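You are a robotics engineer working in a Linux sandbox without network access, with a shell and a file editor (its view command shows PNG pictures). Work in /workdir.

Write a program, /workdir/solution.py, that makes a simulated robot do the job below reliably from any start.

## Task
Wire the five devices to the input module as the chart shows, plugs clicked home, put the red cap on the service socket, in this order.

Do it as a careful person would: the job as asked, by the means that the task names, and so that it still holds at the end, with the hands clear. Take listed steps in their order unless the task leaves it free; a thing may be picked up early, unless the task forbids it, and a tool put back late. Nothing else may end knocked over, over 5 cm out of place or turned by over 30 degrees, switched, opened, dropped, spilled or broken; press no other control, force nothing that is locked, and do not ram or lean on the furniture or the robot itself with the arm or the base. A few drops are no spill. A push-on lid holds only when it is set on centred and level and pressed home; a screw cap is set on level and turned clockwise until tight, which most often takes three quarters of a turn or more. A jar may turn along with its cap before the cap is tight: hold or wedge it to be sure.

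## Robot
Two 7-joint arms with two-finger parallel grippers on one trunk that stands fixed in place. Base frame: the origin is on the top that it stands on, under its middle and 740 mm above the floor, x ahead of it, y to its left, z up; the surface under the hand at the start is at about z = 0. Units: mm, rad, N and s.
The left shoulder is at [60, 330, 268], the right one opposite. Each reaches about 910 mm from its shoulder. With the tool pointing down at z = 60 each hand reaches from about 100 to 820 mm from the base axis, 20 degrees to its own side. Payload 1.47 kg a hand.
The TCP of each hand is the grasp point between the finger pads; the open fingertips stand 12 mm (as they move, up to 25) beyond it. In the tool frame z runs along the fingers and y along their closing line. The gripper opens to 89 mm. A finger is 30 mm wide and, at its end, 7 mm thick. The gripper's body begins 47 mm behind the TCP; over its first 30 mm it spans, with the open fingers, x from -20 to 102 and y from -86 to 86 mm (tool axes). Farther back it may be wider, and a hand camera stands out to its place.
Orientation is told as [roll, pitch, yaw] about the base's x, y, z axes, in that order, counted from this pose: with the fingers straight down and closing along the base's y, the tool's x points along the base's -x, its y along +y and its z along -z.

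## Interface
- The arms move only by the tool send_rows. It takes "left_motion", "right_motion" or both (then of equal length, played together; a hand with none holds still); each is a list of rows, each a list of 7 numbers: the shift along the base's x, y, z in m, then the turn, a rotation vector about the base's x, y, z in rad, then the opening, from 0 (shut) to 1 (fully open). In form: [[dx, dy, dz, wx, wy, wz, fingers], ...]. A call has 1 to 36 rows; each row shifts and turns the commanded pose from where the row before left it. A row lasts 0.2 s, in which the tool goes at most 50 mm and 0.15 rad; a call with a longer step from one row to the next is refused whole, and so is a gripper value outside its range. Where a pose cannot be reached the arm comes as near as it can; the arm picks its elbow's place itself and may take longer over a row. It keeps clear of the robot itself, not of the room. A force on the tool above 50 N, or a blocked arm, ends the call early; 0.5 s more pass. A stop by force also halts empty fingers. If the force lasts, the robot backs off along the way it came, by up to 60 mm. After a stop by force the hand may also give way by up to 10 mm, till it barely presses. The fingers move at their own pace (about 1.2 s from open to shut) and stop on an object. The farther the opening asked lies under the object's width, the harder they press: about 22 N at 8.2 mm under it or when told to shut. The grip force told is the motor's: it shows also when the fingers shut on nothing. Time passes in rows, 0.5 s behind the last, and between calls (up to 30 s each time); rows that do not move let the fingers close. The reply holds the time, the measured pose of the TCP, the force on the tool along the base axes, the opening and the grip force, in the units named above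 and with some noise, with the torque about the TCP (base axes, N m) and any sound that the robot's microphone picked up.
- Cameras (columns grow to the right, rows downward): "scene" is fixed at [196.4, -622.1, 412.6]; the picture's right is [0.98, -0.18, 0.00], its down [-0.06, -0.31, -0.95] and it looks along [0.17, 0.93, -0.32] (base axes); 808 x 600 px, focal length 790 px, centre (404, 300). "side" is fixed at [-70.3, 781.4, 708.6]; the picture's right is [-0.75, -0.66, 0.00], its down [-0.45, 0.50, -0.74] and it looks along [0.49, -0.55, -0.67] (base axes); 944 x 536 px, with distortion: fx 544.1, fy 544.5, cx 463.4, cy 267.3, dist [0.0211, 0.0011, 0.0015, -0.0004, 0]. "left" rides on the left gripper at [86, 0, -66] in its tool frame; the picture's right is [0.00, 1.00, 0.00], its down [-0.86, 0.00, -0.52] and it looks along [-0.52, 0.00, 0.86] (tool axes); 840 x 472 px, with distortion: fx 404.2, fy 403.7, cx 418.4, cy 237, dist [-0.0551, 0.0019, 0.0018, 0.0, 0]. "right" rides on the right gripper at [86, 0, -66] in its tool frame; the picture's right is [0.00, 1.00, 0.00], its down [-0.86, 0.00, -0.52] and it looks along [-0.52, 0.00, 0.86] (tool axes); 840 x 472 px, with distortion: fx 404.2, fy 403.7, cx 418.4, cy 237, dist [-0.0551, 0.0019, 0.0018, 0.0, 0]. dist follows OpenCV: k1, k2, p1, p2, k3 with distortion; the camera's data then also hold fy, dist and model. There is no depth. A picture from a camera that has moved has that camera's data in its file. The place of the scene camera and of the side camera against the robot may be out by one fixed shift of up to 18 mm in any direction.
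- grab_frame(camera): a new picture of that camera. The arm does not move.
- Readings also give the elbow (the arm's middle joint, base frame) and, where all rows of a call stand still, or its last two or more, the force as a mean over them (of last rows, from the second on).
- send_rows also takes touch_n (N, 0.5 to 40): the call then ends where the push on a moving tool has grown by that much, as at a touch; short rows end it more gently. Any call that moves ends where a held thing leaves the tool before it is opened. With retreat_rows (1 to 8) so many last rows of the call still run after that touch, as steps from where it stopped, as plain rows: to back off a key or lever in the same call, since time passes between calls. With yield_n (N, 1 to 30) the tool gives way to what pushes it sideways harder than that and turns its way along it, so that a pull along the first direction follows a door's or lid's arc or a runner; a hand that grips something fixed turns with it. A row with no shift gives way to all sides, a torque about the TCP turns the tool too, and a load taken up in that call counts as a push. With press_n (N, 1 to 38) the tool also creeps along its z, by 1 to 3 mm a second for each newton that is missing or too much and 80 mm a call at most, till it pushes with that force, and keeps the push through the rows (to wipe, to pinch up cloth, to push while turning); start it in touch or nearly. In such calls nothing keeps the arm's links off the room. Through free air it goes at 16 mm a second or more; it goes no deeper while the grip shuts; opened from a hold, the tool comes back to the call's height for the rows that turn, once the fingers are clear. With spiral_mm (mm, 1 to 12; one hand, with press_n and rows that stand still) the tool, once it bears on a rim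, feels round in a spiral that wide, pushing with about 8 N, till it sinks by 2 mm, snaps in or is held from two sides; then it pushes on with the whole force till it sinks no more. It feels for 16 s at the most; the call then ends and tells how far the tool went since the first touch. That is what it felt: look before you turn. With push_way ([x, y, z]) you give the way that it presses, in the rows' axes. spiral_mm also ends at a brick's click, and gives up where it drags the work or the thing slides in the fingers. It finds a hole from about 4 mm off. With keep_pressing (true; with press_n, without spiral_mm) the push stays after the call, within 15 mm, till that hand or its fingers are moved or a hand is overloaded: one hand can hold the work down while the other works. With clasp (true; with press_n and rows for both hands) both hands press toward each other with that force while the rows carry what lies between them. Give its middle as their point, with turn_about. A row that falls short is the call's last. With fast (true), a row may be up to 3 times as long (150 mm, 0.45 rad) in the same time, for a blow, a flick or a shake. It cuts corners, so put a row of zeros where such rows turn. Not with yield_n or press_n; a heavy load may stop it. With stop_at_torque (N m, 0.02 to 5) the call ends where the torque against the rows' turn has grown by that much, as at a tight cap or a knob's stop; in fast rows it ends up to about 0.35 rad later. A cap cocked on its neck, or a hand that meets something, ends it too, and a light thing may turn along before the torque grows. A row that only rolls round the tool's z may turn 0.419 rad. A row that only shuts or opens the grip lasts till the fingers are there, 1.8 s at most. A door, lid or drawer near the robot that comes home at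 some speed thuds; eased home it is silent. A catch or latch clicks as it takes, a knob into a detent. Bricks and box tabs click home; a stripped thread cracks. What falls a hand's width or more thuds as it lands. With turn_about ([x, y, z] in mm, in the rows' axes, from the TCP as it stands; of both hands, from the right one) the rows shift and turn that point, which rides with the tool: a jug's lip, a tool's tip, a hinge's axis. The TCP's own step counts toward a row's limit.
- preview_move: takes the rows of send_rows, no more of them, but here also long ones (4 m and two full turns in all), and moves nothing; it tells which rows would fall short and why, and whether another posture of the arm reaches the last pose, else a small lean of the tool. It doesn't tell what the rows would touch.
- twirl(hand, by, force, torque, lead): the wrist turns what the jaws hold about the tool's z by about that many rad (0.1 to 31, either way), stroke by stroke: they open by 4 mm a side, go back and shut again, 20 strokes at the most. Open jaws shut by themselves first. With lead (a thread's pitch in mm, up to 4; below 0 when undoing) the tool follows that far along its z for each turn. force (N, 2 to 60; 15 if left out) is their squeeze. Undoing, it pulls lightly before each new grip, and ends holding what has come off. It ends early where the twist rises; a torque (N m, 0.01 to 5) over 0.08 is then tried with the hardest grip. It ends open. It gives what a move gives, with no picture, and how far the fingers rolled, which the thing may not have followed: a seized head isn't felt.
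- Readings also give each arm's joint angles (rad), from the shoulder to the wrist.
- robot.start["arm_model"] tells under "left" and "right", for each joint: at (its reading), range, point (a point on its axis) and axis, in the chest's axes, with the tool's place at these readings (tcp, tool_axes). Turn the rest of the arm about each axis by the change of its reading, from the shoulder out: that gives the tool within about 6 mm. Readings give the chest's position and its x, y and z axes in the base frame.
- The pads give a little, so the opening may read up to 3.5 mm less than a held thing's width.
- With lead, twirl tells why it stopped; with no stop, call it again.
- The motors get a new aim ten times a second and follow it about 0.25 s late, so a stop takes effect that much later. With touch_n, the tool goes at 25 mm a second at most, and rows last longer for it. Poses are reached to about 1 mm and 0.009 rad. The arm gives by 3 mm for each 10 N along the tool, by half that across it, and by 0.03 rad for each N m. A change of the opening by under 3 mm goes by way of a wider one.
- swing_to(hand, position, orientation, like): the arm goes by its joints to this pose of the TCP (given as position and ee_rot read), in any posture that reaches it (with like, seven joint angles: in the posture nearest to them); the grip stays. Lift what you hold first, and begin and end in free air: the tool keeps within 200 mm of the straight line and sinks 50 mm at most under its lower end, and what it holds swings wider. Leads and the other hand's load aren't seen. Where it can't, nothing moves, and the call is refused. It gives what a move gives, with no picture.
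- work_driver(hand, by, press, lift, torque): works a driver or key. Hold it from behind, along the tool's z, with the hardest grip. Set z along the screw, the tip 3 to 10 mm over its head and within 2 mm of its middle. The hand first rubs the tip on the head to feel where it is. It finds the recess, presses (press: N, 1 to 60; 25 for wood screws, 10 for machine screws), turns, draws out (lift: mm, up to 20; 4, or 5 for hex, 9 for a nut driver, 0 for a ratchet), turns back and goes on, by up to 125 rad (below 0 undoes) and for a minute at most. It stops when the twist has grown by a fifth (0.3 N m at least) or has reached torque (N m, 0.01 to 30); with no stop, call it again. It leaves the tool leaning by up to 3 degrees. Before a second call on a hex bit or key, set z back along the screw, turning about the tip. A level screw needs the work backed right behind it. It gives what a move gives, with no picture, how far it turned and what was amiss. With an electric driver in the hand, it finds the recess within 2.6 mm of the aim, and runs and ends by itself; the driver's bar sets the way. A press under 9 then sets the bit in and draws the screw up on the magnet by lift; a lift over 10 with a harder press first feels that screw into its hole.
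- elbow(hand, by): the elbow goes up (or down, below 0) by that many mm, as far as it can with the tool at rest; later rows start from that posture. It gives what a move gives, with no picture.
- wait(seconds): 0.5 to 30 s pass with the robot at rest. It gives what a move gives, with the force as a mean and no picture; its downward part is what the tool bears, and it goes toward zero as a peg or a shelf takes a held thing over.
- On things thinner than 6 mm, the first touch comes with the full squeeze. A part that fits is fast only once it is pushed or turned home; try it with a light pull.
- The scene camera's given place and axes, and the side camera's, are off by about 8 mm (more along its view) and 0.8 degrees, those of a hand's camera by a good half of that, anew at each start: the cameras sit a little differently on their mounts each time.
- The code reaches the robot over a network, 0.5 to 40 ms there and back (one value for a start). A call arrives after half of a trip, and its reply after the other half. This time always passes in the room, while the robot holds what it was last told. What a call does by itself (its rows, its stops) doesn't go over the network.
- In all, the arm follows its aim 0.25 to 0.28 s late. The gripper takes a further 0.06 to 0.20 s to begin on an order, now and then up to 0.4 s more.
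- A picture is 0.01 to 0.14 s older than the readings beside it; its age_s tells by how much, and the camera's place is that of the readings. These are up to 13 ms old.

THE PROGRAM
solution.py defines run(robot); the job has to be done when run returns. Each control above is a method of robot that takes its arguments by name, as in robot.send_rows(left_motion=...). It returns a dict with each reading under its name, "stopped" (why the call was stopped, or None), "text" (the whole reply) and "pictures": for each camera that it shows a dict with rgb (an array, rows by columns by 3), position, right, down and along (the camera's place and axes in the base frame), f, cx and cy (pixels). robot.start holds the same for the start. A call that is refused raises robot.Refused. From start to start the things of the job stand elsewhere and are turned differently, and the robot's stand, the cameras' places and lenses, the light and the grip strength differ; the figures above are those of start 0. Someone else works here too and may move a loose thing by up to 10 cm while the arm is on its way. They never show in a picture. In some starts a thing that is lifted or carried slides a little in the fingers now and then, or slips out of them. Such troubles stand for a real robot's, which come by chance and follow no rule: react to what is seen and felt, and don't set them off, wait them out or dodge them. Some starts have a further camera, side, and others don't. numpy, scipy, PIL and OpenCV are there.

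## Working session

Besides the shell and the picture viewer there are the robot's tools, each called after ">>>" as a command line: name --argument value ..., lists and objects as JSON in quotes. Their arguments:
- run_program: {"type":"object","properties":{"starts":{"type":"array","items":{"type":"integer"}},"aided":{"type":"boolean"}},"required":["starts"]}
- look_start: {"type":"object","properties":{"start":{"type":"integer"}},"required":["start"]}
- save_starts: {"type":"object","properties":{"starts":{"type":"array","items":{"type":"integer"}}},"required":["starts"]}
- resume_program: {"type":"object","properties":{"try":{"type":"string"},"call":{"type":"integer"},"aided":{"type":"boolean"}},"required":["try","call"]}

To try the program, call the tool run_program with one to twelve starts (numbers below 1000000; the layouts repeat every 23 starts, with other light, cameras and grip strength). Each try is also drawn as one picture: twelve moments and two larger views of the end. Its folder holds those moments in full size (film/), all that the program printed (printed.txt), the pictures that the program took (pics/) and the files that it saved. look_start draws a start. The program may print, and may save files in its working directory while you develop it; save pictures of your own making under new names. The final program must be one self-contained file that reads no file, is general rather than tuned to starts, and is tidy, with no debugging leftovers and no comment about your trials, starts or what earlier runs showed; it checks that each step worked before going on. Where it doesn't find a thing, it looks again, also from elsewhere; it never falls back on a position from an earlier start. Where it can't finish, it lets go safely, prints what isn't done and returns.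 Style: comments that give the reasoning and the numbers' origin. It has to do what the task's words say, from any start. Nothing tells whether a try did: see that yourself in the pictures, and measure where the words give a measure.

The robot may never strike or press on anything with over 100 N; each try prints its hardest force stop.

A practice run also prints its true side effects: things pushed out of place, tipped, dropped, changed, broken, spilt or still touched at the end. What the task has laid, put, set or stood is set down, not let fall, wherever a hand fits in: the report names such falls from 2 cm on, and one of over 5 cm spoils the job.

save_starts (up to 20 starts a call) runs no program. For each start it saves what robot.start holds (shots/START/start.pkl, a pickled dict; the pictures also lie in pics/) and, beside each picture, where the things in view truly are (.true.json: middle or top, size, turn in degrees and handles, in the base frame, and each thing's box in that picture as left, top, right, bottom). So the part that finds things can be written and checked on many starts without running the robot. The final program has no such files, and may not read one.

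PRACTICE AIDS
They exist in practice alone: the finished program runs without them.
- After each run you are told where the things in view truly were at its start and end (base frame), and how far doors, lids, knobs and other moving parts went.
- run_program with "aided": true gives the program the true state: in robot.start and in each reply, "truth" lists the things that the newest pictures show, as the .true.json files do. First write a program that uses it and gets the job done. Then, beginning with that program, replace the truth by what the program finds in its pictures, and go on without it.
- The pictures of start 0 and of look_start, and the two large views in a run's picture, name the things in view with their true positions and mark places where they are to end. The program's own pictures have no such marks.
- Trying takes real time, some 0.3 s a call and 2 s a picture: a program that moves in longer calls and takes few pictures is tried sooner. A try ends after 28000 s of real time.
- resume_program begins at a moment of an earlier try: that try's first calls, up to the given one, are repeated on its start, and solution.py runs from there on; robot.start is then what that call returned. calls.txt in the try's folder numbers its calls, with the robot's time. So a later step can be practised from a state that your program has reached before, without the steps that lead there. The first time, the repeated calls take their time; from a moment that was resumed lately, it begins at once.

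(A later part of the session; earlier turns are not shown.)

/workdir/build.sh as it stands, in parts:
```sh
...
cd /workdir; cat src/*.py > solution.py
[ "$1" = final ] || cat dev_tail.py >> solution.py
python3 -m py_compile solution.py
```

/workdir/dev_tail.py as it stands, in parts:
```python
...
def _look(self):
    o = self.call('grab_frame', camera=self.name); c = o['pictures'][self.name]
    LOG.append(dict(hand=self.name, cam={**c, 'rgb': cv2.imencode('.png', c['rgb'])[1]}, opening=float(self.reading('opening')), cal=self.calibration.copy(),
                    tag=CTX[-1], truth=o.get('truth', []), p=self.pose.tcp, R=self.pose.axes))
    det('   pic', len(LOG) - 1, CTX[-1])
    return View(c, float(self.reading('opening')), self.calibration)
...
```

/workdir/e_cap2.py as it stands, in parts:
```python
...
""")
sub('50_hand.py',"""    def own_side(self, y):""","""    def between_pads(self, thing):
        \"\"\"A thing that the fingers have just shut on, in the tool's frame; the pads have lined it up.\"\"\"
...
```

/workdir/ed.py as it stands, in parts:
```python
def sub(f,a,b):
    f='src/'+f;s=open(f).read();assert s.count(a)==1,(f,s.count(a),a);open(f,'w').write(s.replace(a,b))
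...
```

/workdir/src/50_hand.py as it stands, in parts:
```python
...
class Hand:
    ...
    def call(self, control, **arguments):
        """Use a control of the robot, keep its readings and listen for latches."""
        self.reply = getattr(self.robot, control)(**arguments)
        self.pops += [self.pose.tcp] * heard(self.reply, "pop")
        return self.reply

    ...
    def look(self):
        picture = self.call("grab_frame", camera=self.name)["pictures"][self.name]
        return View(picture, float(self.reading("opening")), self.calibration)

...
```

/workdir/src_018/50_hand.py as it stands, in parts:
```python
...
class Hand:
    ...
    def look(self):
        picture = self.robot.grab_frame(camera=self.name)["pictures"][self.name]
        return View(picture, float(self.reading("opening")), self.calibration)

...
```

```bash
cd /workdir && sed -n 288,352p src/70_job.py; cat ed.py; cat exp6.py; cat det.sh; cat t_app.py
```

```text
    def bring_arm(self, socket, plug, goal):
        """Engage an arm that can make this move, or else one that can look at the plug."""
        grasps, setbacks = self.ranked(plug_grasps, socket, plug, []), self.setbacks[socket]
        if self.needs_only_a_press(socket, plug):
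            ways = [[grasp.pose.at_height(TRAVEL_Z), grasp.pose] for grasp in grasps if grasp.pluggable]
            if self.engage_able((plug.centre[1],), ways[:8], setbacks):
                return
        for place in self.destinations(socket, plug, goal):
            ways = [way for _, way in self.suitable(grasps, socket, place)]
            if self.engage_able((plug.centre[1], place.centre[1]), ways, setbacks):
                return
        choices = self.arm_choices((plug.centre[1],))
        self.engage(*choices[setbacks % len(choices)], (plug.centre[1],))

    def move_a_plug(self):
        socket, plug, goal = self.choose_move()
        try:
            # What the look from above shows may change the plan.
            for _ in range(4):
                self.bring_arm(socket, plug, goal)
                views, looked_at = self.look_over(*plug.centre[:2]), (self.hand, plug)
                self.update(views)
                socket, plug, goal = self.choose_move(socket)
                if self.hand is looked_at[0] and np.linalg.norm(plug.centre - looked_at[1].centre) < 45:
                    break
            else:
                raise Trouble("the plugs keep changing their places")
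            if self.needs_only_a_press(socket, plug):
                self.press_again(socket, plug, views)
            else:
                self.carry_out(socket, plug, goal, views)
        except self.failures:
            self.setbacks[socket] += 1
            raise

    def needs_only_a_press(self, socket, plug):
        """Whether the plug sits in its socket's mouth; after two vain presses it is plugged in anew."""
        return is_in_mouth(plug, socket) and self.pressings[socket] < 2

    def press_again(self, socket, plug, views):
        """Push on such a plug. If it was latched all along it does not click, so the next look decides."""
        hand, lead = self.hand, LEAD_OF[socket]
        self.pressings[socket] += 1
        grasp = next((grasp for grasp in self.ranked(plug_grasps, socket, plug, views)
                      if grasp.pluggable and hand.reaches(grasp.pose.at_height(TRAVEL_Z), grasp.pose)), None)
        if not grasp:
            raise Trouble(f"no way to press on the plug in {socket}")
        self.pick(lead, plug, grasp, views)
        self.loose[lead] = [other for other in self.loose[lead] if other is not plug]
        hand.move(press_n=PUSH_N, push_way=(hand.to_base @ AHEAD).tolist(), settle=12)
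        self.leave_home(socket)

    def draw_out(self, socket, plug, views, worth):
        """Draw the plug out backward by its cable, if that costs less than it is worth. True if done."""
        hand, lead = self.hand, LEAD_OF[socket]
        worth += 3 * (self.setbacks[socket] // 2) - 2.5 - 2 * self.stagings[socket]
        if worth < 0 or plug.cable is None or is_in_mouth(plug, socket):
            return False
        for grasp in self.ranked(cable_grasps, socket, plug, views):
            if grasp.cost > worth:
                break
            if hand.reaches(grasp.pose.at_height(TRAVEL_Z), grasp.pose, grasp.pose.moved(grasp.pull)):
                hand.travel(grasp.pose.moved(HOVER * UP), gap=grasp.gap)
                self.take(grasp.pose, 2 * CABLE_R, f"the {lead} cable")
def sub(f,a,b):
    f='src/'+f;s=open(f).read();assert s.count(a)==1,(f,s.count(a),a);open(f,'w').write(s.replace(a,b))
def between(f,a,b,new):
    f='src/'+f;s=open(f).read();i=s.index(a);j=s.index(b,i);open(f,'w').write(s[:i]+new+s[j:])


def _run(robot):
    job = Job(robot)
    job.persist(job.get_bearings, lambda: any(job.loose.values()), 3)
    job.persist(job.advance, lambda: len(job.wired) >= 3 and 'RIDEAU' in job.wired, 5)
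    for socket in sorted(job.wired, key=lambda s: s != 'RIDEAU')[:3]:
        job.wired.remove(socket); job.loose[LEAD_OF[socket]].append(seated(socket))
        plug = seated(socket)
        job.bring_arm(socket, plug, WIRED)
        views = job.look_over(*plug.centre[:2]); job.update(views)
        plug = job.assignment()[socket]
        job.press_again(socket, plug, views)
    job.check_wiring()
    job.finish()
#!/bin/sh
# det.sh RUN FROMTIME NLINES
awk "/carry_out $2s/{p=1} p" runs/$1/detail.txt | grep -v -e '^   loose' -e '^   seating' -e '^>> look_over' -e '^>> bring' -e 'pic.*look_over' -e 'scan_half' -e 'o 8[89]\.[0-9]  $' | sed -e 's/stopped in row/row/; s/ (left hand)//; s/ (right hand)//; s/{.touch_n.: /T/' | cut -c1-170 | head -$3
import glob,re,numpy as np
np.set_printoptions(precision=2,suppress=True)
vec=lambda s:np.array(s.split(),float)
rows=[];pairs=[]
for f in sorted(glob.glob('runs/0[12][0578]_start*/detail.txt')):
    if '010_' in f: continue
    prev=[]
    for l in open(f):
        m=re.match(r'   ([lr]) ([\d.]+) \[([^\]]*)\] e (?:\[([^\]]*)\])? ?f \[([^\]]*)\] o ([\d.]+) (.*)',l)
        if not m: continue
        if 'spiral' in l and vec(m[3])[0]<0 and len(prev)>1 and prev[-1][4] and prev[-2][4]:
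            w=re.search(r'touch: \[([^\]]*)\]',l);w=vec(w[1].replace(',',' ')) if w else np.zeros(3)
            rows.append((f,m[2],vec(prev[-2][4]),vec(prev[-1][4]),w,'snap' in l,float(m[2])-float(prev[-1][2]),vec(m[3])))
        prev.append(m)
e0=np.array([r[2] for r in rows]);e1=np.array([r[3] for r in rows]);w=np.array([r[4] for r in rows]);T=np.array([r[6] for r in rows])
print(len(rows),'before',e0.mean(0),e0.std(0),'approach',e1.mean(0),e1.std(0),'corr',[round(np.corrcoef(e0[:,k],e1[:,k])[0,1],2) for k in range(3)])
lat=np.hypot(e1[:,1],e1[:,2])
for a,b in ((0,.8),(.8,1.3),(1.3,1.8),(1.8,2.4),(2.4,9)):
    k=(lat>=a)&(lat<b);print(a,b,k.sum(),'fail',sum(not r[5] for r,q in zip(rows,k) if q),'went>10',(w[k,0]>10).mean().round(2),'time',T[k].mean().round(1))
print('went',np.percentile(w,[5,25,50,75,95,100],axis=0).T)
big=w[:,0]>10;print('big: went',w[big].mean(0),'e',e1[big].mean(0),'small',w[~big].mean(0),e1[~big].mean(0))
print('endx',np.percentile([r[7][0] for r in rows],[1,5,25,50,75,95,99,100]))
F=[]
for f in sorted(glob.glob('runs/0[12][0578]_start*/detail.txt')):
    if '010_' in f: continue
    L=[l for l in open(f) if re.match(r'   [lr] \d',l)]
    for a,b in zip(L,L[1:]):
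        if 'spiral' in b and 'spiral' not in a and vec(re.search(r'\[([^\]]*)\]',b)[1])[0]<0: F.append(vec(re.search(r' f \[([^\]]*)\]',a)[1]))
F=np.array(F);print(np.sort(np.linalg.norm(F,axis=1))[-12:],np.sort(F[:,0])[:8])
```

```bash
cd /workdir && cat src/10_head.py src/20_view.py
```

```text
"""Wire five devices to the input module as the chart shows, then cap the service socket.

Each hand first finds the row of sockets and calibrates its camera on them. All further work
is done in the station's frame: origin on the table under socket X3, x into the sockets, y to
the left along the row, z up. Units are mm and N; angles are degrees unless they are joints.
"""
import contextlib
import functools
import itertools
from dataclasses import dataclass, field

import cv2
import numpy as np
from scipy.optimize import least_squares
from scipy.spatial.transform import Rotation

# ---------------------------------------------------------------- the job and its parts

# The wiring chart: each lead with its socket on the module and its device.
CHART = {
    "yellow": ("X1", "RIDEAU"),
    "orange": ("X2", "VOYANT"),
    "purple": ("X3", "CAPTEUR"),
    "black": ("X4", "CAMERA"),
    "blue": ("X5", "PORTE"),
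}
LEAD_OF = {socket: lead for lead, pair in CHART.items() for socket in pair}

# The module and the devices are screwed down in one row with their faces flush. Their
# measures were triangulated from hand-camera pictures; where the row stands is found anew.
SOCKET_Y = {"RIDEAU": 290, "CAPTEUR": 200, "X1": 100, "X2": 50, "X3": 0, "X4": -50, "X5": -100,
            "VOYANT": -190, "CAMERA": -270, "PORTE": -350}
SOCKET_Z = 45.0
HOLE_R = 4.6
HOUSINGS = (  # middle y, half width, height; all are about 46 deep
    (290, 18, 208), (200, 17, 119), (0, 131, 87), (-190, 20, 137), (-270, 23, 122), (-350, 17, 110))
HOUSING_DEPTH = 46
FOOT_MARGIN = (4, 15, 4)  # the foot plates: how far they stand out ahead and sideways, their height
SIGN_FOOT, SIGN_SLOPE = (57, -490), 0.6  # a sign beyond the row's end: its near corner, and how it leans back
CAP_HOME = np.array([22.0, 0.0, 93.3])  # the middle of the cap when it is on the service socket
SERVICE_LENGTH = 10.0

# A plug is a solid of revolution. Places along its axis count from its middle toward the nose.
TAIL, NECK, SHOULDER, NUT_FRONT, NOSE = -28.5, -19.5, -15.5, 17.5, 28.5
TAIL_R, NECK_R, BODY_R, NUT_R, NOSE_R, CABLE_R = 3.3, 4.2, 7.25, 7.5, 4.4, 2.2
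CABLE_LENGTH = 355.0
CAP_R, CAP_HEIGHT = 9.3, 15.4

# Colours, after the table's is scaled to TABLE_RGB: the hue, how far it may stray, and the
# saturation of a pixel that is half plastic and half table, which is where an edge lies.
TABLE_RGB = np.array([0.88, 1.0, 0.86], np.float32)
HUES = {"red": (2, 11, 0.5), "orange": (22, 11, 0.56), "yellow": (46, 13, 0.58),
        "blue": (218, 20, 0.44), "purple": (280, 30, 0.3)}

AHEAD, LEFT, UP = np.eye(3)


class Trouble(Exception):
    """A step did not work out; the caller may try it afresh."""


class OutOfReach(Trouble):
    """An arm stopped short of where it was sent."""


def unit(v):
    return v / np.linalg.norm(v, axis=-1, keepdims=True)


def turn(axis, degrees):
    return Rotation.from_rotvec(np.radians(degrees) * np.asarray(axis, float)).as_matrix()


def ramp(value, zero, one):
    return np.clip((value - zero) / (one - zero), 0, 1)


def socket_point(name):
    return np.array([0.0, SOCKET_Y[name], SOCKET_Z])


@dataclass
class Plug:
    """Where a plug is: its middle and the unit vector toward its nose."""
    centre: np.ndarray
    axis: np.ndarray
    score: float = 0.0
    cable: np.ndarray = None  # points along the cable behind it
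    covers: dict = field(default_factory=dict)  # leads that lie over it: how far behind its tail
    hooked: bool = False  # whether a cable passes over its front

    @property
    def heading(self):
        return np.degrees(np.arctan2(self.axis[1], self.axis[0]))

    @property
    def pitch(self):
        """Above zero with the nose up."""
        return np.degrees(np.arcsin(self.axis[2]))

    def at(self, s):
        return self.centre + s * self.axis


def seated(socket):
    """A plug that is home has its nut against the face."""
    return Plug(socket_point(socket) - NUT_FRONT * AHEAD, AHEAD)


# ---------------------------------------------------------------- pictures

CAMERA_IN_TOOL = np.array([86.0, 0.0, -66.0])
CAMERA_AXES_IN_TOOL = turn(LEFT, -31.16) @ turn(UP, 90)  # columns: right, down, along
OWN, BLACK, DIM, OPEN = range(4)  # layers: a lead's colour, black, not metal, not behind a finger


def box_corners(xs, ys, zs):
    return np.array(list(itertools.product(xs, ys, zs)), float)


class View:
    """A hand camera's picture with the camera's corrected place in the station's frame."""

    def __init__(self, picture, gap, calibration):
        self.rgb = picture["rgb"]
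        self.gap = gap
        self.focal = np.array([picture["f"], picture.get("fy", picture["f"])])
        self.middle = np.array([picture["cx"], picture["cy"]])
        self.dist = np.array(picture.get("dist", np.zeros(5)), float)
        self.told_eye = np.array(picture["position"], float)
        axes = np.array([picture["right"], picture["down"], picture["along"]]).T
        self.told_axes = Rotation.from_matrix(axes).as_matrix()
        self.stacked = None, None
        self.place(calibration)

    def place(self, calibration):
        """Apply a calibration: mount shift (3), mount turn (3), station origin (3), station yaw."""
        to_station = turn(UP, -calibration[9])
        told_eye = to_station @ (self.told_eye - calibration[6:9])
        told_axes = to_station @ self.told_axes
        self.eye = told_eye + told_axes @ calibration[:3]
        self.axes = told_axes @ turn(calibration[3:6], 1)
        self.tool_axes = told_axes @ CAMERA_AXES_IN_TOOL.T
        self.tcp = told_eye - self.tool_axes @ CAMERA_IN_TOOL

    def project(self, points):
        q = (points - self.eye) @ self.axes
        depth = np.maximum(q[..., 2], 1.0)
        # The lens model folds back far outside the picture, so such points are held off it.
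        x, y = np.clip(q[..., 0] / depth, -2, 2), np.clip(q[..., 1] / depth, -1.2, 1.2)
        k1, k2, p1, p2, k3 = self.dist
        r2 = x * x + y * y
        radial = 1 + r2 * (k1 + r2 * (k2 + r2 * k3))
        bent = np.stack([x * radial + 2 * p1 * x * y + p2 * (r2 + 2 * x * x),
                         y * radial + p1 * (r2 + 2 * y * y) + 2 * p2 * x * y], -1)
        return bent * self.focal + self.middle

    def sample(self, image, points):
        """The image's values where these points appear; zero outside the picture."""
        pixels = self.project(points).astype(np.float32)
        grid = pixels.reshape(-1, pixels.shape[-2], 2)
        values = cv2.remap(image, grid, None, cv2.INTER_LINEAR)
        return values.reshape(points.shape[:-1] + image.shape[2:])

    def slide_to_height(self, point, z):
        """The point at height z that hides, or is hidden by, the given one."""
        return self.eye + (point - self.eye) * (z - self.eye[2]) / (point[2] - self.eye[2])

    def outline(self, corners, margin=0):
        """Mask of the picture that a convex solid covers."""
        mask = np.zeros(self.rgb.shape[:2], np.uint8)
        hull = cv2.convexHull(self.project(corners).round().astype(np.int32))
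        cv2.fillConvexPoly(mask, hull, 1)
        if margin:
            cv2.polylines(mask, [hull], True, 1, 2 * margin)
        return mask > 0

    def open_view(self):
        """1 where the hand's own fingers do not hide the scene."""
        hidden = np.zeros(self.rgb.shape[:2], bool)
        tip = fingertip_reach(self.gap)
        for side in (-1, 1):
            inner = self.gap / 2 - 1
            pad = box_corners((-16, 16), (side * inner, side * (inner + 12)), (tip, tip - 40))
            link = box_corners((-15, 15), (side * inner, side * (inner + 24)), (tip - 33, tip - 70))
            for part in (pad, link):
                hidden |= self.outline(self.tcp + part @ self.tool_axes.T, 3)
        return (~hidden).astype(np.float32)

    def open_table(self):
        """1 where neither the fingers nor the housings, which share the leads' colours, show."""
        hidden = self.open_view == 0
        for y, half, height in HOUSINGS:
            for z in range(0, height, 30):  # in slices, as the lens bends long edges
                for edge in np.arange(y - half, y + half, 45):
                    hidden |= self.outline(box_corners(
                        (0, HOUSING_DEPTH), (edge, min(edge + 45, y + half)), (z, min(z + 30, height))), 1)
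        return (~hidden).astype(np.float32)

    def grey(self):
        return self.rgb.mean(2, dtype=np.float32)

    def colours(self):
        """For each colour, how much each pixel looks like it, from 0 to 1."""
        red, green, blue = self.rgb[::4, ::4].reshape(-1, 3).T
        table = (green > 1.02 * red) & (green > 1.05 * blue) & (green > 50)
        if table.sum() < 200:
            raise Trouble("the table is not in the picture")
        balanced = self.rgb * (TABLE_RGB / np.float32([np.median(c[table]) for c in (red, green, blue)]))
        hue, saturation, value = cv2.split(cv2.cvtColor(cv2.GaussianBlur(balanced, (0, 0), 0.6), cv2.COLOR_RGB2HSV))
        maps = {name: (ramp(np.abs((hue - middle + 180) % 360 - 180), 1.3 * stray, 0.8 * stray)
                       * ramp(saturation * value / (value + 0.02), edge - 0.19, edge + 0.19))
                for name, (middle, stray, edge) in HUES.items()}
        # Black plastic has about 0.3 of the table's brightness. Shadows can be nearly as dark, but
        # keep the table's excess of green, 0.13.
        red, green, blue = cv2.split(cv2.GaussianBlur(balanced, (0, 0), 0.8))
        greenness = (green - (red + blue) / 2) / (green + 0.05)
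        maps["black"] = ramp(value, 0.8, 0.36) * ramp(greenness, 0.11, 0.055) * ramp(saturation * value, 0.17, 0.1)
        maps["dim"] = ramp(balanced.min(2), 0.55, 0.1)  # any plastic, as against the bright nut
        return maps

    def layers(self, lead):
        """The maps OWN, BLACK, DIM and OPEN, stacked for one look-up; only the latest stack is kept."""
        if self.stacked[0] != lead:
            self.stacked = lead, cv2.merge([self.colours[name] for name in (lead, "black", "dim")] + [self.open_view])
        return self.stacked[1]

    def shows(self, point, margin=12):
        """Whether the point and its surroundings are in the picture, clear of the fingers."""
        around = point + box_corners((-margin, margin), (-margin, margin), (0,))
        return self.sample(self.open_view, around).mean() > 0.7

    def shows_well(self, point, margin=12):
        """Whether it is also near the picture's middle column, where little hides it."""
        return abs(point[1] - self.eye[1]) < 170 and self.shows(point, margin)


def fingertip_reach(gap):
    """How far the fingertips stand beyond the TCP; the fingers swing forward as they shut."""
    return 24.5 - 12.5 * (gap / 89) ** 2.3


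def plane_grid(origin, along_rows, rows, along_columns, columns):
    return (np.asarray(origin, float) + np.asarray(rows)[:, None, None] * along_rows
            + np.asarray(columns)[None, :, None] * along_columns)


def peaks(response, floor, spacing):
    """Rows and columns of the local maxima above a floor, the strongest first."""
    top = cv2.dilate(response, np.ones((2 * spacing + 1, 2 * spacing + 1), np.uint8))
    rows, columns = np.nonzero((response >= top) & (response > floor))
    found = []
    for k in np.argsort(-response[rows, columns]):
        if all(max(abs(rows[k] - r), abs(columns[k] - c)) > spacing for r, c in found):
            found.append((rows[k], columns[k]))
    return found


# ---------------------------------------------------------------- sockets and calibration

def hole_contrast(view, points):
    """How much brighter than a point of the face its rim is, in the rim's darkest direction."""
    angles = np.radians(np.arange(0, 360, 45))[:, None]
    around = np.cos(angles) * LEFT + np.sin(angles) * UP
    at = lambda radius: np.array([view.sample(view.grey, points + radius * a) for a in around])
    inside = at(2.3).mean(0)
    rim = np.maximum(at(5.3), at(6.5)).min(0)
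    seen = np.min([view.sample(view.open_view, points + 7 * a) for a in around], 0)
    return (seen * (rim - inside) / (rim + inside + 10)).astype(np.float32)


def centre_hole(view, point):
    """The middle of the hole near this point of the face, from a circle fitted to its edge."""
    angles = np.radians(np.arange(0, 360, 15))
    around = np.cos(angles)[:, None] * LEFT + np.sin(angles)[:, None] * UP
    radii = np.arange(2.8, 6.5, 0.1)
    terms = np.c_[around[:, 1:], np.ones(len(angles))]
    for _ in range(3):
        profile = view.sample(view.grey, point + around[:, None] * radii[:, None])
        edge = radii[np.gradient(cv2.blur(profile, (7, 1)), axis=1).argmax(1)]
        dy, dz, radius = fit = np.linalg.lstsq(terms, edge, rcond=None)[0]
        point = point + dy * LEFT + dz * UP
    is_round = np.std(edge - terms @ fit) < 0.35 and abs(radius - HOLE_R) < 0.8
    return point if is_round else None


def find_hole(view, socket, reach):
    """Where this socket's hole shows on the face, if it does within reach of its expected place."""
    offsets = np.arange(-reach, reach + 0.1, 0.5)
    grid = plane_grid(socket_point(socket), UP, offsets, LEFT, offsets)
    contrast = hole_contrast(view, grid)
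    best = np.unravel_index(contrast.argmax(), contrast.shape)
    return centre_hole(view, grid[best]) if contrast[best] > 0.12 else None


def match_socket_row(view):
    """Shift and yaw that lay the row of sockets on the holes seen, or None.

    The view's frame need only be roughly the station's: holes are sought on a wide band of its
    face plane and then slid along their rays to the known height of the sockets.
    """
    grid = plane_grid((0, 0, 0), UP, np.arange(-20.0, 110), LEFT, np.arange(-600.0, 600))
    found = peaks(hole_contrast(view, grid), 0.15, 6)[:30]
    holes = np.array([complex(*view.slide_to_height(grid[k], SOCKET_Z)[:2]) for k in found])
    row = 1j * np.array(list(SOCKET_Y.values()))
    best_count, best = 5.5, None  # the module's five holes alone would match one place off, too
    for a, b in itertools.permutations(holes, 2):
        for u, v in itertools.combinations(row, 2):
            factor = (a - b) / (u - v)
            if abs(abs(factor) - 1) < 0.08 and abs(np.angle(factor)) < 0.3:
                misses = np.abs(a + factor * (row - u) - holes[:, None]).min(0)
                count = ramp(misses, 8, 3).sum()
                if count > best_count:
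                    best_count, best = count, (a - factor * u, np.degrees(np.angle(factor)))
    return None if best is None else (np.array([best[0].real, best[0].imag, 0]), best[1])


def adjust(calibration, sightings):
    """Camera mount and station place that best explain all holes seen, with the rms in px."""
    def misses(guess):
        out = []
        for view, points, pixels in sightings:
            view.place(guess)
            out.append((view.project(points) - pixels).ravel())
        # Weak priors, for 0.3 px of noise: mounts are off by about 5 mm and 0.5 degrees, and
        # the station stands on the robot's own top.
        return np.concatenate(out + [guess[:3] * 0.3 / 5, guess[3:6] * 0.3 / 0.5, guess[8:9] * 0.3 / 0.5])

    fit = least_squares(misses, calibration, loss="soft_l1", f_scale=0.5)
    return fit.x, np.sqrt(np.mean(misses(fit.x) ** 2))


def sight_sockets(view, reach):
    """(view, points, pixels) of the holes that show, for adjust()."""
    holes = {name: find_hole(view, name, reach) for name in SOCKET_Y}
    names = [name for name in holes if holes[name] is not None]
    return (view, np.array([socket_point(name) for name in names]).reshape(-1, 3),
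            view.project(np.array([holes[name] for name in names]).reshape(-1, 3)))
```

```bash
cd /workdir && python3 - <<'E'
from ed import *
sub('50_hand.py','picture = self.call("grab_frame", camera=self.name)["pictures"][self.name]','picture = self.robot.grab_frame(camera=self.name)["pictures"][self.name]')
s=open('dev_tail.py').read()
s=s.replace("o = self.call('grab_frame', camera=self.name)","o = self.robot.grab_frame(camera=self.name)")
open('dev_tail.py','w').write(s)
E
./build.sh && python3 chk.py; cat exp6.py >> solution.py; python3 -m py_compile solution.py; cat src/30_find.py
```

```text
undefined set()
unused set()
attr? set()
long [] 1916
# ---------------------------------------------------------------- plugs

# The edges of a plug that a picture is probed for, measured on rectified pictures. Points of the
# outline, taken on both sides, are (place, radius, slope of the profile, layer of the picture);
# points of rims across the plug are (place, radius, angle from the camera's side, layer).
BODY_SIDES = [(s, 7.1, 0, OWN) for s in (-14, -10, -6, -2, 3)]
SHOULDER_SIDES = [(-15.4, 7.0, 0.35, OWN), (-16.5, 6.35, 0.76, OWN), (-18, 5.2, 0.76, OWN)]
TAIL_SIDES = [(-24, 3.6, 0.1, OWN), (-27, 3.25, 0.1, OWN), (-33, 2.0, 0, OWN)]
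RIM_ANGLES = (-45, -32, -19, -6, 6, 19, 32, 45)
LYING_EDGES = (np.array(BODY_SIDES + SHOULDER_SIDES + TAIL_SIDES + [(25, 4.0, 0, BLACK)]),
               np.array([(5.1, BODY_R, angle, OWN) for angle in RIM_ANGLES]
                        + [(28.2, 3.4, angle, BLACK) for angle in RIM_ANGLES[::2]]))
# A held plug is seen from behind: the nut hides the nose, the pads mirror the body's sides, and
# the outline runs round the body's rear rim, which takes in all slopes up to the shoulder's.
HELD_EDGES = (np.array([(-16.5, 7.0, slope, OWN) for slope in (0.1, 0.3, 0.42, 0.55)]
                       + [(TAIL, 3.2, slope, OWN) for slope in (0.3, 0.45, 0.55)]
                       + [BODY_SIDES[-1], TAIL_SIDES[0], (-35, 2.1, 0, OWN)]),
              np.array([(5.8, BODY_R, angle, DIM) for angle in RIM_ANGLES]))


def edge_match(view, lead, centres, axes, probe, held=False):
    """How well the picture shows a plug in each of these poses, from about 0 to 1.

    Each edge point counts the colour just inside it less the colour just outside.
    """
    sides, rims = HELD_EDGES if held else LYING_EDGES
    toward = unit(view.eye - centres)
    across = unit(np.cross(axes, toward))
    facing = np.cross(across, axes)
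    lean = ((axes * toward).sum(1) / (facing * toward).sum(1))[:, None]
    triples = lambda *parts: np.stack(np.broadcast_arrays(*parts), -1)

    s, radius, slope, side_layer = np.tile(sides, (2, 1)).T
    cos = np.clip(slope * lean, -0.9, 0.9)  # a cone's outline wanders round it in a slant view
    sin = np.sqrt(1 - cos ** 2) * np.repeat([1, -1], len(sides))
    side_points, side_outward = triples(s, radius * cos, radius * sin), unit(triples(-slope, cos, sin))

    s, radius, angle, rim_layer = rims.T
    # Seen from ahead, it is the far half of the nose's rim that stands out.
    cos = np.cos(np.radians(angle)) * np.where((lean > 0) & (s > NUT_FRONT), -1, 1)
    rim_points = triples(s, radius * cos, radius * np.sin(np.radians(angle)))
    rim_outward = triples(np.minimum(np.hypot(1, lean), 2), 0 * cos, 0)

    frames = np.stack([axes, facing, across], 1)
    points = centres[:, None] + np.concatenate([side_points, rim_points], 1) @ frames
    outward = probe * np.concatenate([side_outward, rim_outward], 1) @ frames
    inside, outside = (view.sample(view.layers(lead), points + way * outward) for way in (-1, 1))
    layer = np.concatenate([side_layer, rim_layer]).astype(int)
    steps = (inside - outside)[:, np.arange(len(layer)), layer]
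    return (steps if held else steps * np.minimum(inside, outside)[..., OPEN]).mean(1)


def pointing(heading, pitch):
    heading, pitch = np.radians(heading), np.radians(pitch)
    return np.stack([np.cos(heading) * np.cos(pitch), np.sin(heading) * np.cos(pitch),
                     np.sin(pitch) + 0 * heading], -1)


def climb(merit, start, spread, rounds=10):
    """Cross-entropy search. The merit gets a batch of guesses and a probe distance that shrinks."""
    random = np.random.default_rng(0)
    best, scatter = np.array(start, float), np.diag(np.square(spread))
    for probe in np.geomspace(2.0, 0.6, rounds):
        guesses = random.multivariate_normal(best, scatter, 200, method="eigh")
        elite = guesses[np.argsort(merit(guesses, probe))[-20:]]
        scatter = 0.3 * scatter + 0.7 * (elite - best).T @ (elite - best) / len(elite)
        best = elite.mean(0)
    return best


def lying_misfit(centres, axes):
    """A plug cannot sink into the table, and mostly it lies flat on it."""
    lowest = centres[:, 2] - NUT_R + np.minimum(NUT_FRONT * axes[:, 2], SHOULDER * axes[:, 2])
    return (0.02 * np.maximum(-lowest - 0.5, 0) + 0.004 * np.minimum(np.abs(lowest), 5)
            + 0.4 * np.minimum(np.abs(axes[:, 2]), 0.08))


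def fit_plug(views, lead, guess, spread=(2, 2, 2, 6, 4)):
    """The pose near the guess that agrees best with the pictures."""
    def match(poses, probe):
        axes = pointing(poses[:, 3], poses[:, 4])
        return np.mean([edge_match(view, lead, poses[:, :3], axes, probe) for view in views], 0)

    def merit(poses, probe):
        return match(poses, probe) - lying_misfit(poses[:, :3], pointing(poses[:, 3], poses[:, 4]))

    pose = climb(merit, [*guess.centre, guess.heading, guess.pitch], spread)
    return Plug(pose[:3], pointing(*pose[3:]), match(pose[None], 1.3)[0])


def fit_held_plug(view, lead, expected):
    """The pose of the plug between the pads, which may have pitched and slid since the grasp.

    The pads fix its side and heading. One picture tells little of its distance from the camera, so
    of the poses that look alike the one that has slid least is taken, and down rather than along.
    """
    across = view.tool_axes[:, 1]
    up = np.cross(expected.axis, across) * np.sign(np.cross(expected.axis, across)[2])
    frame = np.array([expected.axis, across, up])

    def poses(changes):
        return expected.centre + changes[:, :3] @ frame, pointing(changes[:, 3], changes[:, 4]) @ frame

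    def merit(changes, probe):
        unlikely = np.abs(changes) @ (0.03, 0.01, 0.012, 0.01, 0.004)
        return edge_match(view, lead, *poses(changes), probe, held=True) - unlikely

    starts = [(0, 0, rise, 0, pitch) for rise in (0, -4, -8) for pitch in (-8, 0, 12)]
    found = np.array([climb(merit, start, (1.5, 0.6, 2, 1, 5)) for start in starts])
    centre, axis = poses(found[[merit(found, 0.8).argmax()]])
    return Plug(centre[0], axis[0], edge_match(view, lead, centre, axis, 1.0, held=True)[0])


BENCH_X, BENCH_Y = np.arange(-350.0, 40), np.arange(-520.0, 480)  # where loose things may lie


def disc_mean(image, radius):
    disc = cv2.getStructuringElement(cv2.MORPH_ELLIPSE, (2 * radius + 1, 2 * radius + 1))
    return cv2.filter2D(image, -1, disc / np.float32(disc.sum()))


def from_above(view, name, z):
    """A colour's map of the bench at 1 px to the mm, true to scale for things at height z."""
    return view.sample(view.colours[name] * view.open_table, plane_grid((0, 0, z), AHEAD, BENCH_X, LEFT, BENCH_Y))


def find_plugs(views, lead):
    """All plugs of this lead that the pictures show, the surest first."""
    plugs = []
    for view in views:
        # A disc of 11 mm fits into a plug's body, while a cable fills only half of it.
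        for row, column in peaks(disc_mean(from_above(view, lead, 10), 5), 0.62, 9)[:6]:
            spot = np.array([BENCH_X[row], BENCH_Y[column], 10])
            if any(np.linalg.norm(view.slide_to_height(spot, plug.centre[2]) - plug.at(-5)) < 14
                   for plug in plugs if plug.score > 0.65):
                continue
            seeing = [other for other in views if other.shows(spot)] or [view]
            heights = (7.5, 12, 18, 25, 32, 39, SOCKET_Z) if len(seeing) > 1 else (7.5,)
            z, heading, s = np.array(list(itertools.product(heights, range(0, 360, 10), range(-16, 3, 3)))).T
            axes = pointing(heading, 0)
            centres = view.slide_to_height(spot, z[:, None]) - s[:, None] * axes
            match = np.mean([edge_match(other, lead, centres, axes, 2.5) for other in seeing], 0)
            k = np.argmax(match - lying_misfit(centres, axes))
            if match[k] > 0.2:
                plug = fit_plug(seeing, lead, Plug(centres[k], axes[k]))
                if plug.score > 0.3:
                    plugs.append(plug)
    plugs.sort(key=lambda plug: -plug.score)
    return [plug for k, plug in enumerate(plugs)
            if all(np.linalg.norm(plug.centre - surer.centre) > 15 for surer in plugs[:k])]


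def seating(views, lead, socket):
    """How far the plug stands out of its socket: inf if it is not there, None if that is hidden."""
    home = seated(socket)
    seeing = [view for view in views if view.shows(home.at(-8), 10)]
    if not seeing:
        return None
    out, sag, side = np.array(list(itertools.product(np.arange(-3, 12, 0.5), range(-3, 16, 3), (-6, -3, 0, 3, 6)))).T
    axes = pointing(side, sag)
    centres = socket_point(socket) - (NUT_FRONT + out[:, None]) * axes
    match = np.mean([edge_match(view, lead, centres, axes, 1.2) for view in seeing], 0)
    # One picture cannot tell a plug that stands out from one that sags; a plug that is home does neither.
    best = np.argmax(match - 0.004 * (np.abs(out) + np.abs(sag) + np.abs(side)))
    return out[best] if match[best] > 0.3 else np.inf


# ---------------------------------------------------------------- cables

TRACE_STEP = 6.0


def showing(views, lead, points):
    """How much each point has the lead's colour, as a mean over the pictures that show it."""
    open_to = np.array([view.sample(view.open_table, points) for view in views])
    colours = np.array([view.sample(view.colours[lead], points) for view in views])
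    return (open_to * colours).sum(0) / np.maximum(open_to.sum(0), 1)


def trace_cable(views, lead, plug):
    """Points along the half of the cable behind this plug, from a beam search for its colour."""
    bends, rises = np.array(list(itertools.product(range(-24, 25, 6), (-3, -1.5, 0, 1.5, 3)))).T
    paths, headings, merits = plug.at(TAIL)[None, None], np.array([plug.heading + 180]), np.zeros(1)
    for _ in range(int(CABLE_LENGTH / 2 / TRACE_STEP)):
        turned = headings[:, None] + bends
        points = paths[:, -1, None] + TRACE_STEP * pointing(turned, 0) + rises[:, None] * UP
        points[..., 2] = np.maximum(points[..., 2], CABLE_R)
        aside = 1.3 * pointing(turned + 90, 0)
        # Both flanks should have the colour; a cable bends and rises little, and tends to the table.
        gains = (merits[:, None] + sum(showing(views, lead, points + side * aside) for side in (-1, 1)) / 2
                 - (bends / 45) ** 2 - 0.03 * np.abs(rises) - 0.004 * points[..., 2]).ravel()
        points, turned, order = points.reshape(-1, 3), turned.ravel(), np.argsort(-gains)[:600]
        unlike = np.unique(np.c_[points[order] / 1.5, turned[order] / 6].round(), axis=0, return_index=True)[1]
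        best = order[np.sort(unlike)[:80]]
        paths = np.concatenate([paths[best // len(bends)], points[best, None]], 1)
        headings, merits = turned[best], gains[best]
    return paths[0]


def find_covers(views, lead, plug):
    """For each lead that lies over this plug's body or cable, how far behind the tail it first does."""
    line = np.vstack([plug.centre, plug.cable])
    knots = np.r_[TAIL, TRACE_STEP * np.arange(len(plug.cable))]
    run = np.arange(TAIL, knots[-1])
    points = np.stack([np.interp(run, knots, column) for column in line.T], 1)
    covers = {}
    for other in set(CHART) - {lead}:
        places = []
        for view in views:
            hidden = view.sample((view.colours[other] - view.colours[lead]) * view.open_table, points)
            # Where the trace has lost the cable, its own colour does not come back on both sides.
            own = view.sample(view.colours[lead], points) > 0.5
            between = (np.cumsum(own) > 0) & (np.cumsum(own[::-1])[::-1] > 3)
            places += run[between & (np.convolve(hidden, np.ones(3) / 3, "same") > 0.4)][:1].tolist()
        if len(places) >= min(len(views), 2):
            covers[other] = np.median(places)
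    return covers


def clutter(views, leads, points):
    """How sure it is that one of these leads passes through each point: all views must agree."""
    open_to = np.array([view.sample(view.open_table, points) for view in views])
    shown = [np.array([view.sample(view.colours[lead], points) for view in views]) for lead in leads]
    return np.max([np.maximum(colour, 1 - open_to).min(0) for colour in shown], 0) * open_to.max(0)


# ---------------------------------------------------------------- the cap

def cap_match(view, centres, axes, probe):
    """How well the red in the picture ends on the outline of a cap in each of these poses."""
    toward = unit(view.eye - centres)
    first = unit(np.cross(toward, (0.9, 0.1, -0.4)))
    angles = np.radians(np.arange(0, 360, 12))[:, None]
    outward = np.cos(angles) * first[:, None] + np.sin(angles) * np.cross(toward, first)[:, None]
    along = (outward * axes[:, None]).sum(2, keepdims=True)
    # In each direction the outline is made by the cylinder's point that lies farthest out.
    points = (centres[:, None] + CAP_HEIGHT / 2 * np.clip(20 * along, -1, 1) * axes[:, None]
              + CAP_R * unit(outward - 0.999 * along * axes[:, None]))
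    inside, outside = (view.sample(view.colours["red"], points + way * probe * outward) for way in (-1, 1))
    return (inside - outside).mean(1)


def fit_cap(views, guess, firm=(0, 0, 0.01), across=LEFT, lean=0.0):
    """The pose near the guess that agrees best with the pictures.

    firm is what each mm away from the guess costs along x, y and z; with lean, the cap may also
    have turned by about so many degrees round the axis across.
    """
    def axes(changes):
        return Rotation.from_rotvec(np.radians(changes[:, 3:]) * across).apply(guess.axis)

    def match(changes, probe):
        return np.mean([cap_match(view, guess.centre + changes[:, :3], axes(changes), probe) for view in views], 0)

    def merit(changes, probe):
        return match(changes, probe) - np.abs(changes) @ (*firm, 0.002)

    change = climb(merit, np.zeros(4), (2.5, 2, 2.5, lean), 12)[None]
    return Plug(guess.centre + change[0, :3], axes(change)[0], match(change, 1.3)[0])


def on_its_side(cap):
    return abs(cap.pitch) < 45


def tell_ends(views, cap):
    """The same cap with its axis toward the closed end."""
    view = max(views, key=lambda view: abs(unit(view.eye - cap.centre) @ cap.axis) * view.shows(cap.centre))
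    near = cap.axis * np.sign((view.eye - cap.centre) @ cap.axis)
    first = unit(np.cross(near, (0.5, 0.5, 0.7)))
    angles = np.radians(np.arange(0, 360, 15))[:, None]
    around = np.cos(angles) * first + np.sin(angles) * np.cross(near, first)
    inside, rim = (np.median(view.sample(view.grey, cap.centre + CAP_HEIGHT / 2 * near + radius * around))
                   for radius in (4.5, 7.6))
    # The closed end is evenly lit, while the hollow has 0.5 to 0.8 of its rim's brightness.
    return Plug(cap.centre, near if inside > 0.87 * rim else -near, cap.score)


def find_cap(views):
    """The cap on the bench, or None: a red spot with no more red around it, unlike the tray."""
    best = None
    for view in views:
        red = from_above(view, "red", CAP_HEIGHT / 2)
        for row, column in peaks(disc_mean(red, 9) - disc_mean(red, 26), 0.45, 15)[:4]:
            spot = np.array([BENCH_X[row], BENCH_Y[column], CAP_HEIGHT / 2])
            seeing = [other for other in views if other.shows_well(spot)] or [view]
            firm = (0, 0, 0.01 if len(seeing) > 1 else 0.05)
            caps = [fit_cap(seeing, Plug(spot, UP), firm)]
            if 0.35 < caps[0].score < 0.85:  # a middling match: it may lie on its side
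                caps += [fit_cap(seeing, Plug(view.slide_to_height(spot, CAP_R), pointing(heading, 0)), firm, UP, 12)
                         for heading in range(0, 180, 45)]
            cap = max(caps, key=lambda cap: cap.score + 0.03 * cap.axis[2])
            if cap.score > (best.score if best else 0.55):
                best = tell_ends(seeing, cap)
    return best
```

>>> run_program --starts '[22,20]' --aided true

```text
start 22: the program ran to its end; ended at 359 s after 204 calls; force stops 0; side effects: none; picture: runs/022_start22/film.png
truly, at the start (base frame, mm): yellow lead middle [232.0, 305.0, 3.0]; yellow plug middle [317.0, 398.0, 8.0], turned -63.0 degrees; yellow plug middle [356.0, 319.0, 8.0], turned -63.0 degrees; orange lead middle [248.0, 63.0, 4.0]; orange plug middle [365.0, 108.0, 8.0], turned -90.0 degrees; orange plug middle [365.0, 20.0, 8.0], turned -90.0 degrees; purple lead middle [220.0, 90.0, 3.0]; purple plug middle [329.0, 152.0, 8.0], turned -81.0 degrees; purple plug middle [343.0, 65.0, 8.0], turned -81.0 degrees; black lead middle [238.0, -69.0, 3.0]; black plug middle [352.0, -17.0, 8.0], turned -86.0 degrees; black plug middle [358.0, -105.0, 8.0], turned -86.0 degrees; blue lead middle [204.0, -202.0, 3.0]; blue plug middle [317.0, -147.0, 8.0], turned -85.0 degrees; blue plug middle [325.0, -234.0, 8.0], turned -85.0 degrees; service socket middle [452.0, 100.0, 90.0], turned -90.0 degrees
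truly, at the end (base frame, mm): yellow lead middle [305.0, 294.0, 23.0]; yellow plug middle [412.0, 390.0, 45.0], turned -91.0 degrees; yellow plug middle [412.0, 200.0, 45.0], turned -90.0 degrees; orange lead middle [286.0, -11.0, 18.0]; orange plug middle [372.0, 113.0, 9.0], turned -66.0 degrees; orange plug middle [412.0, -90.0, 46.0], turned -89.0 degrees; purple lead middle [283.0, 207.0, 14.0]; purple plug middle [412.0, 300.0, 45.0], turned -90.0 degrees; purple plug middle [338.0, 44.0, 8.0], turned -137.0 degrees; black lead middle [238.0, -69.0, 3.0]; black plug middle [352.0, -17.0, 8.0], turned -86.0 degrees; black plug middle [358.0, -105.0, 8.0], turned -86.0 degrees; blue lead middle [265.0, -239.0, 14.0]; blue plug middle [322.0, -139.0, 8.0], turned -66.0 degrees; blue plug middle [412.0, -250.0, 44.0], turned -89.0 degrees; service socket middle [452.0, 100.0, 90.0], turned -90.0 degrees
Not done: the orange plug in X2, the purple plug in X3, the black plug in X4, the blue plug in X5, the black p
cpu 101 MB 311 min 10

start 20: the program ran to its end; ended at 378 s after 214 calls; force stops 0; side effects: none; picture: runs/022_start20/film.png
truly, at the start (base frame, mm): yellow lead middle [220.0, 522.0, 3.0]; yellow plug middle [345.0, 537.0, 8.0], turned -104.0 degrees; yellow plug middle [324.0, 451.0, 8.0], turned -104.0 degrees; orange lead middle [248.0, 252.0, 3.0]; orange plug middle [374.0, 255.0, 8.0], turned -106.0 degrees; orange plug middle [343.0, 173.0, 8.0], turned -110.0 degrees; purple lead middle [220.0, 329.0, 5.0]; purple plug middle [321.0, 403.0, 8.0], turned -70.0 degrees; purple plug middle [342.0, 331.0, 8.0], turned -73.0 degrees; black lead middle [253.0, 65.0, 3.0]; black plug middle [369.0, 111.0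, 8.0], turned -89.0 degrees; black plug middle [370.0, 23.0, 8.0], turned -89.0 degrees; blue lead middle [200.0, -83.0, 3.0]; blue plug middle [293.0, 0.0, 8.0], turned -69.0 degrees; blue plug middle [324.0, -82.0, 8.0], turned -69.0 degrees; service socket middle [452.0, 250.0, 90.0], turned -90.0 degrees
truly, at the end (base frame, mm): yellow lead middle [305.0, 443.0, 24.0]; yellow plug middle [413.0, 540.0, 45.0], turned -90.0 degrees; yellow plug middle [412.0, 350.0, 46.0], turned -90.0 degrees; orange lead middle [312.0, 180.0, 30.0]; orange plug middle [412.0, 300.0, 46.0], turned -89.0 degrees; orange plug middle [412.0, 60.0, 46.0], turned -90.0 degrees; purple lead middle [265.0, 284.0, 16.0]; purple plug middle [322.0, 404.0, 8.0], turned -60.0 degrees; purple plug middle [413.0, 250.0, 45.0], turned -91.0 degrees; black lead middle [285.0, 138.0, 13.0]; black plug middle [413.0, 200.0, 45.0], turned -90.0 degrees; black plug middle [374.0, 26.0, 8.0], turned -114.0 degrees; blue lead middle [200.0, -83.0, 3.0]; blue plug middle [293.0, 0.0, 8.0], turned -69.0 degrees; blue plug middle [324.0, -82.0, 8.0], turned -69.0 degrees; service socket middle [452.0, 250.0, 90.0], turned -90.0 degrees
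Not done: the purple plug in CAPTEUR, the blue plug in X5, the black plug in CAMERA, the blue plug in PORTE, t
cpu 91 MB 309 min 11
```

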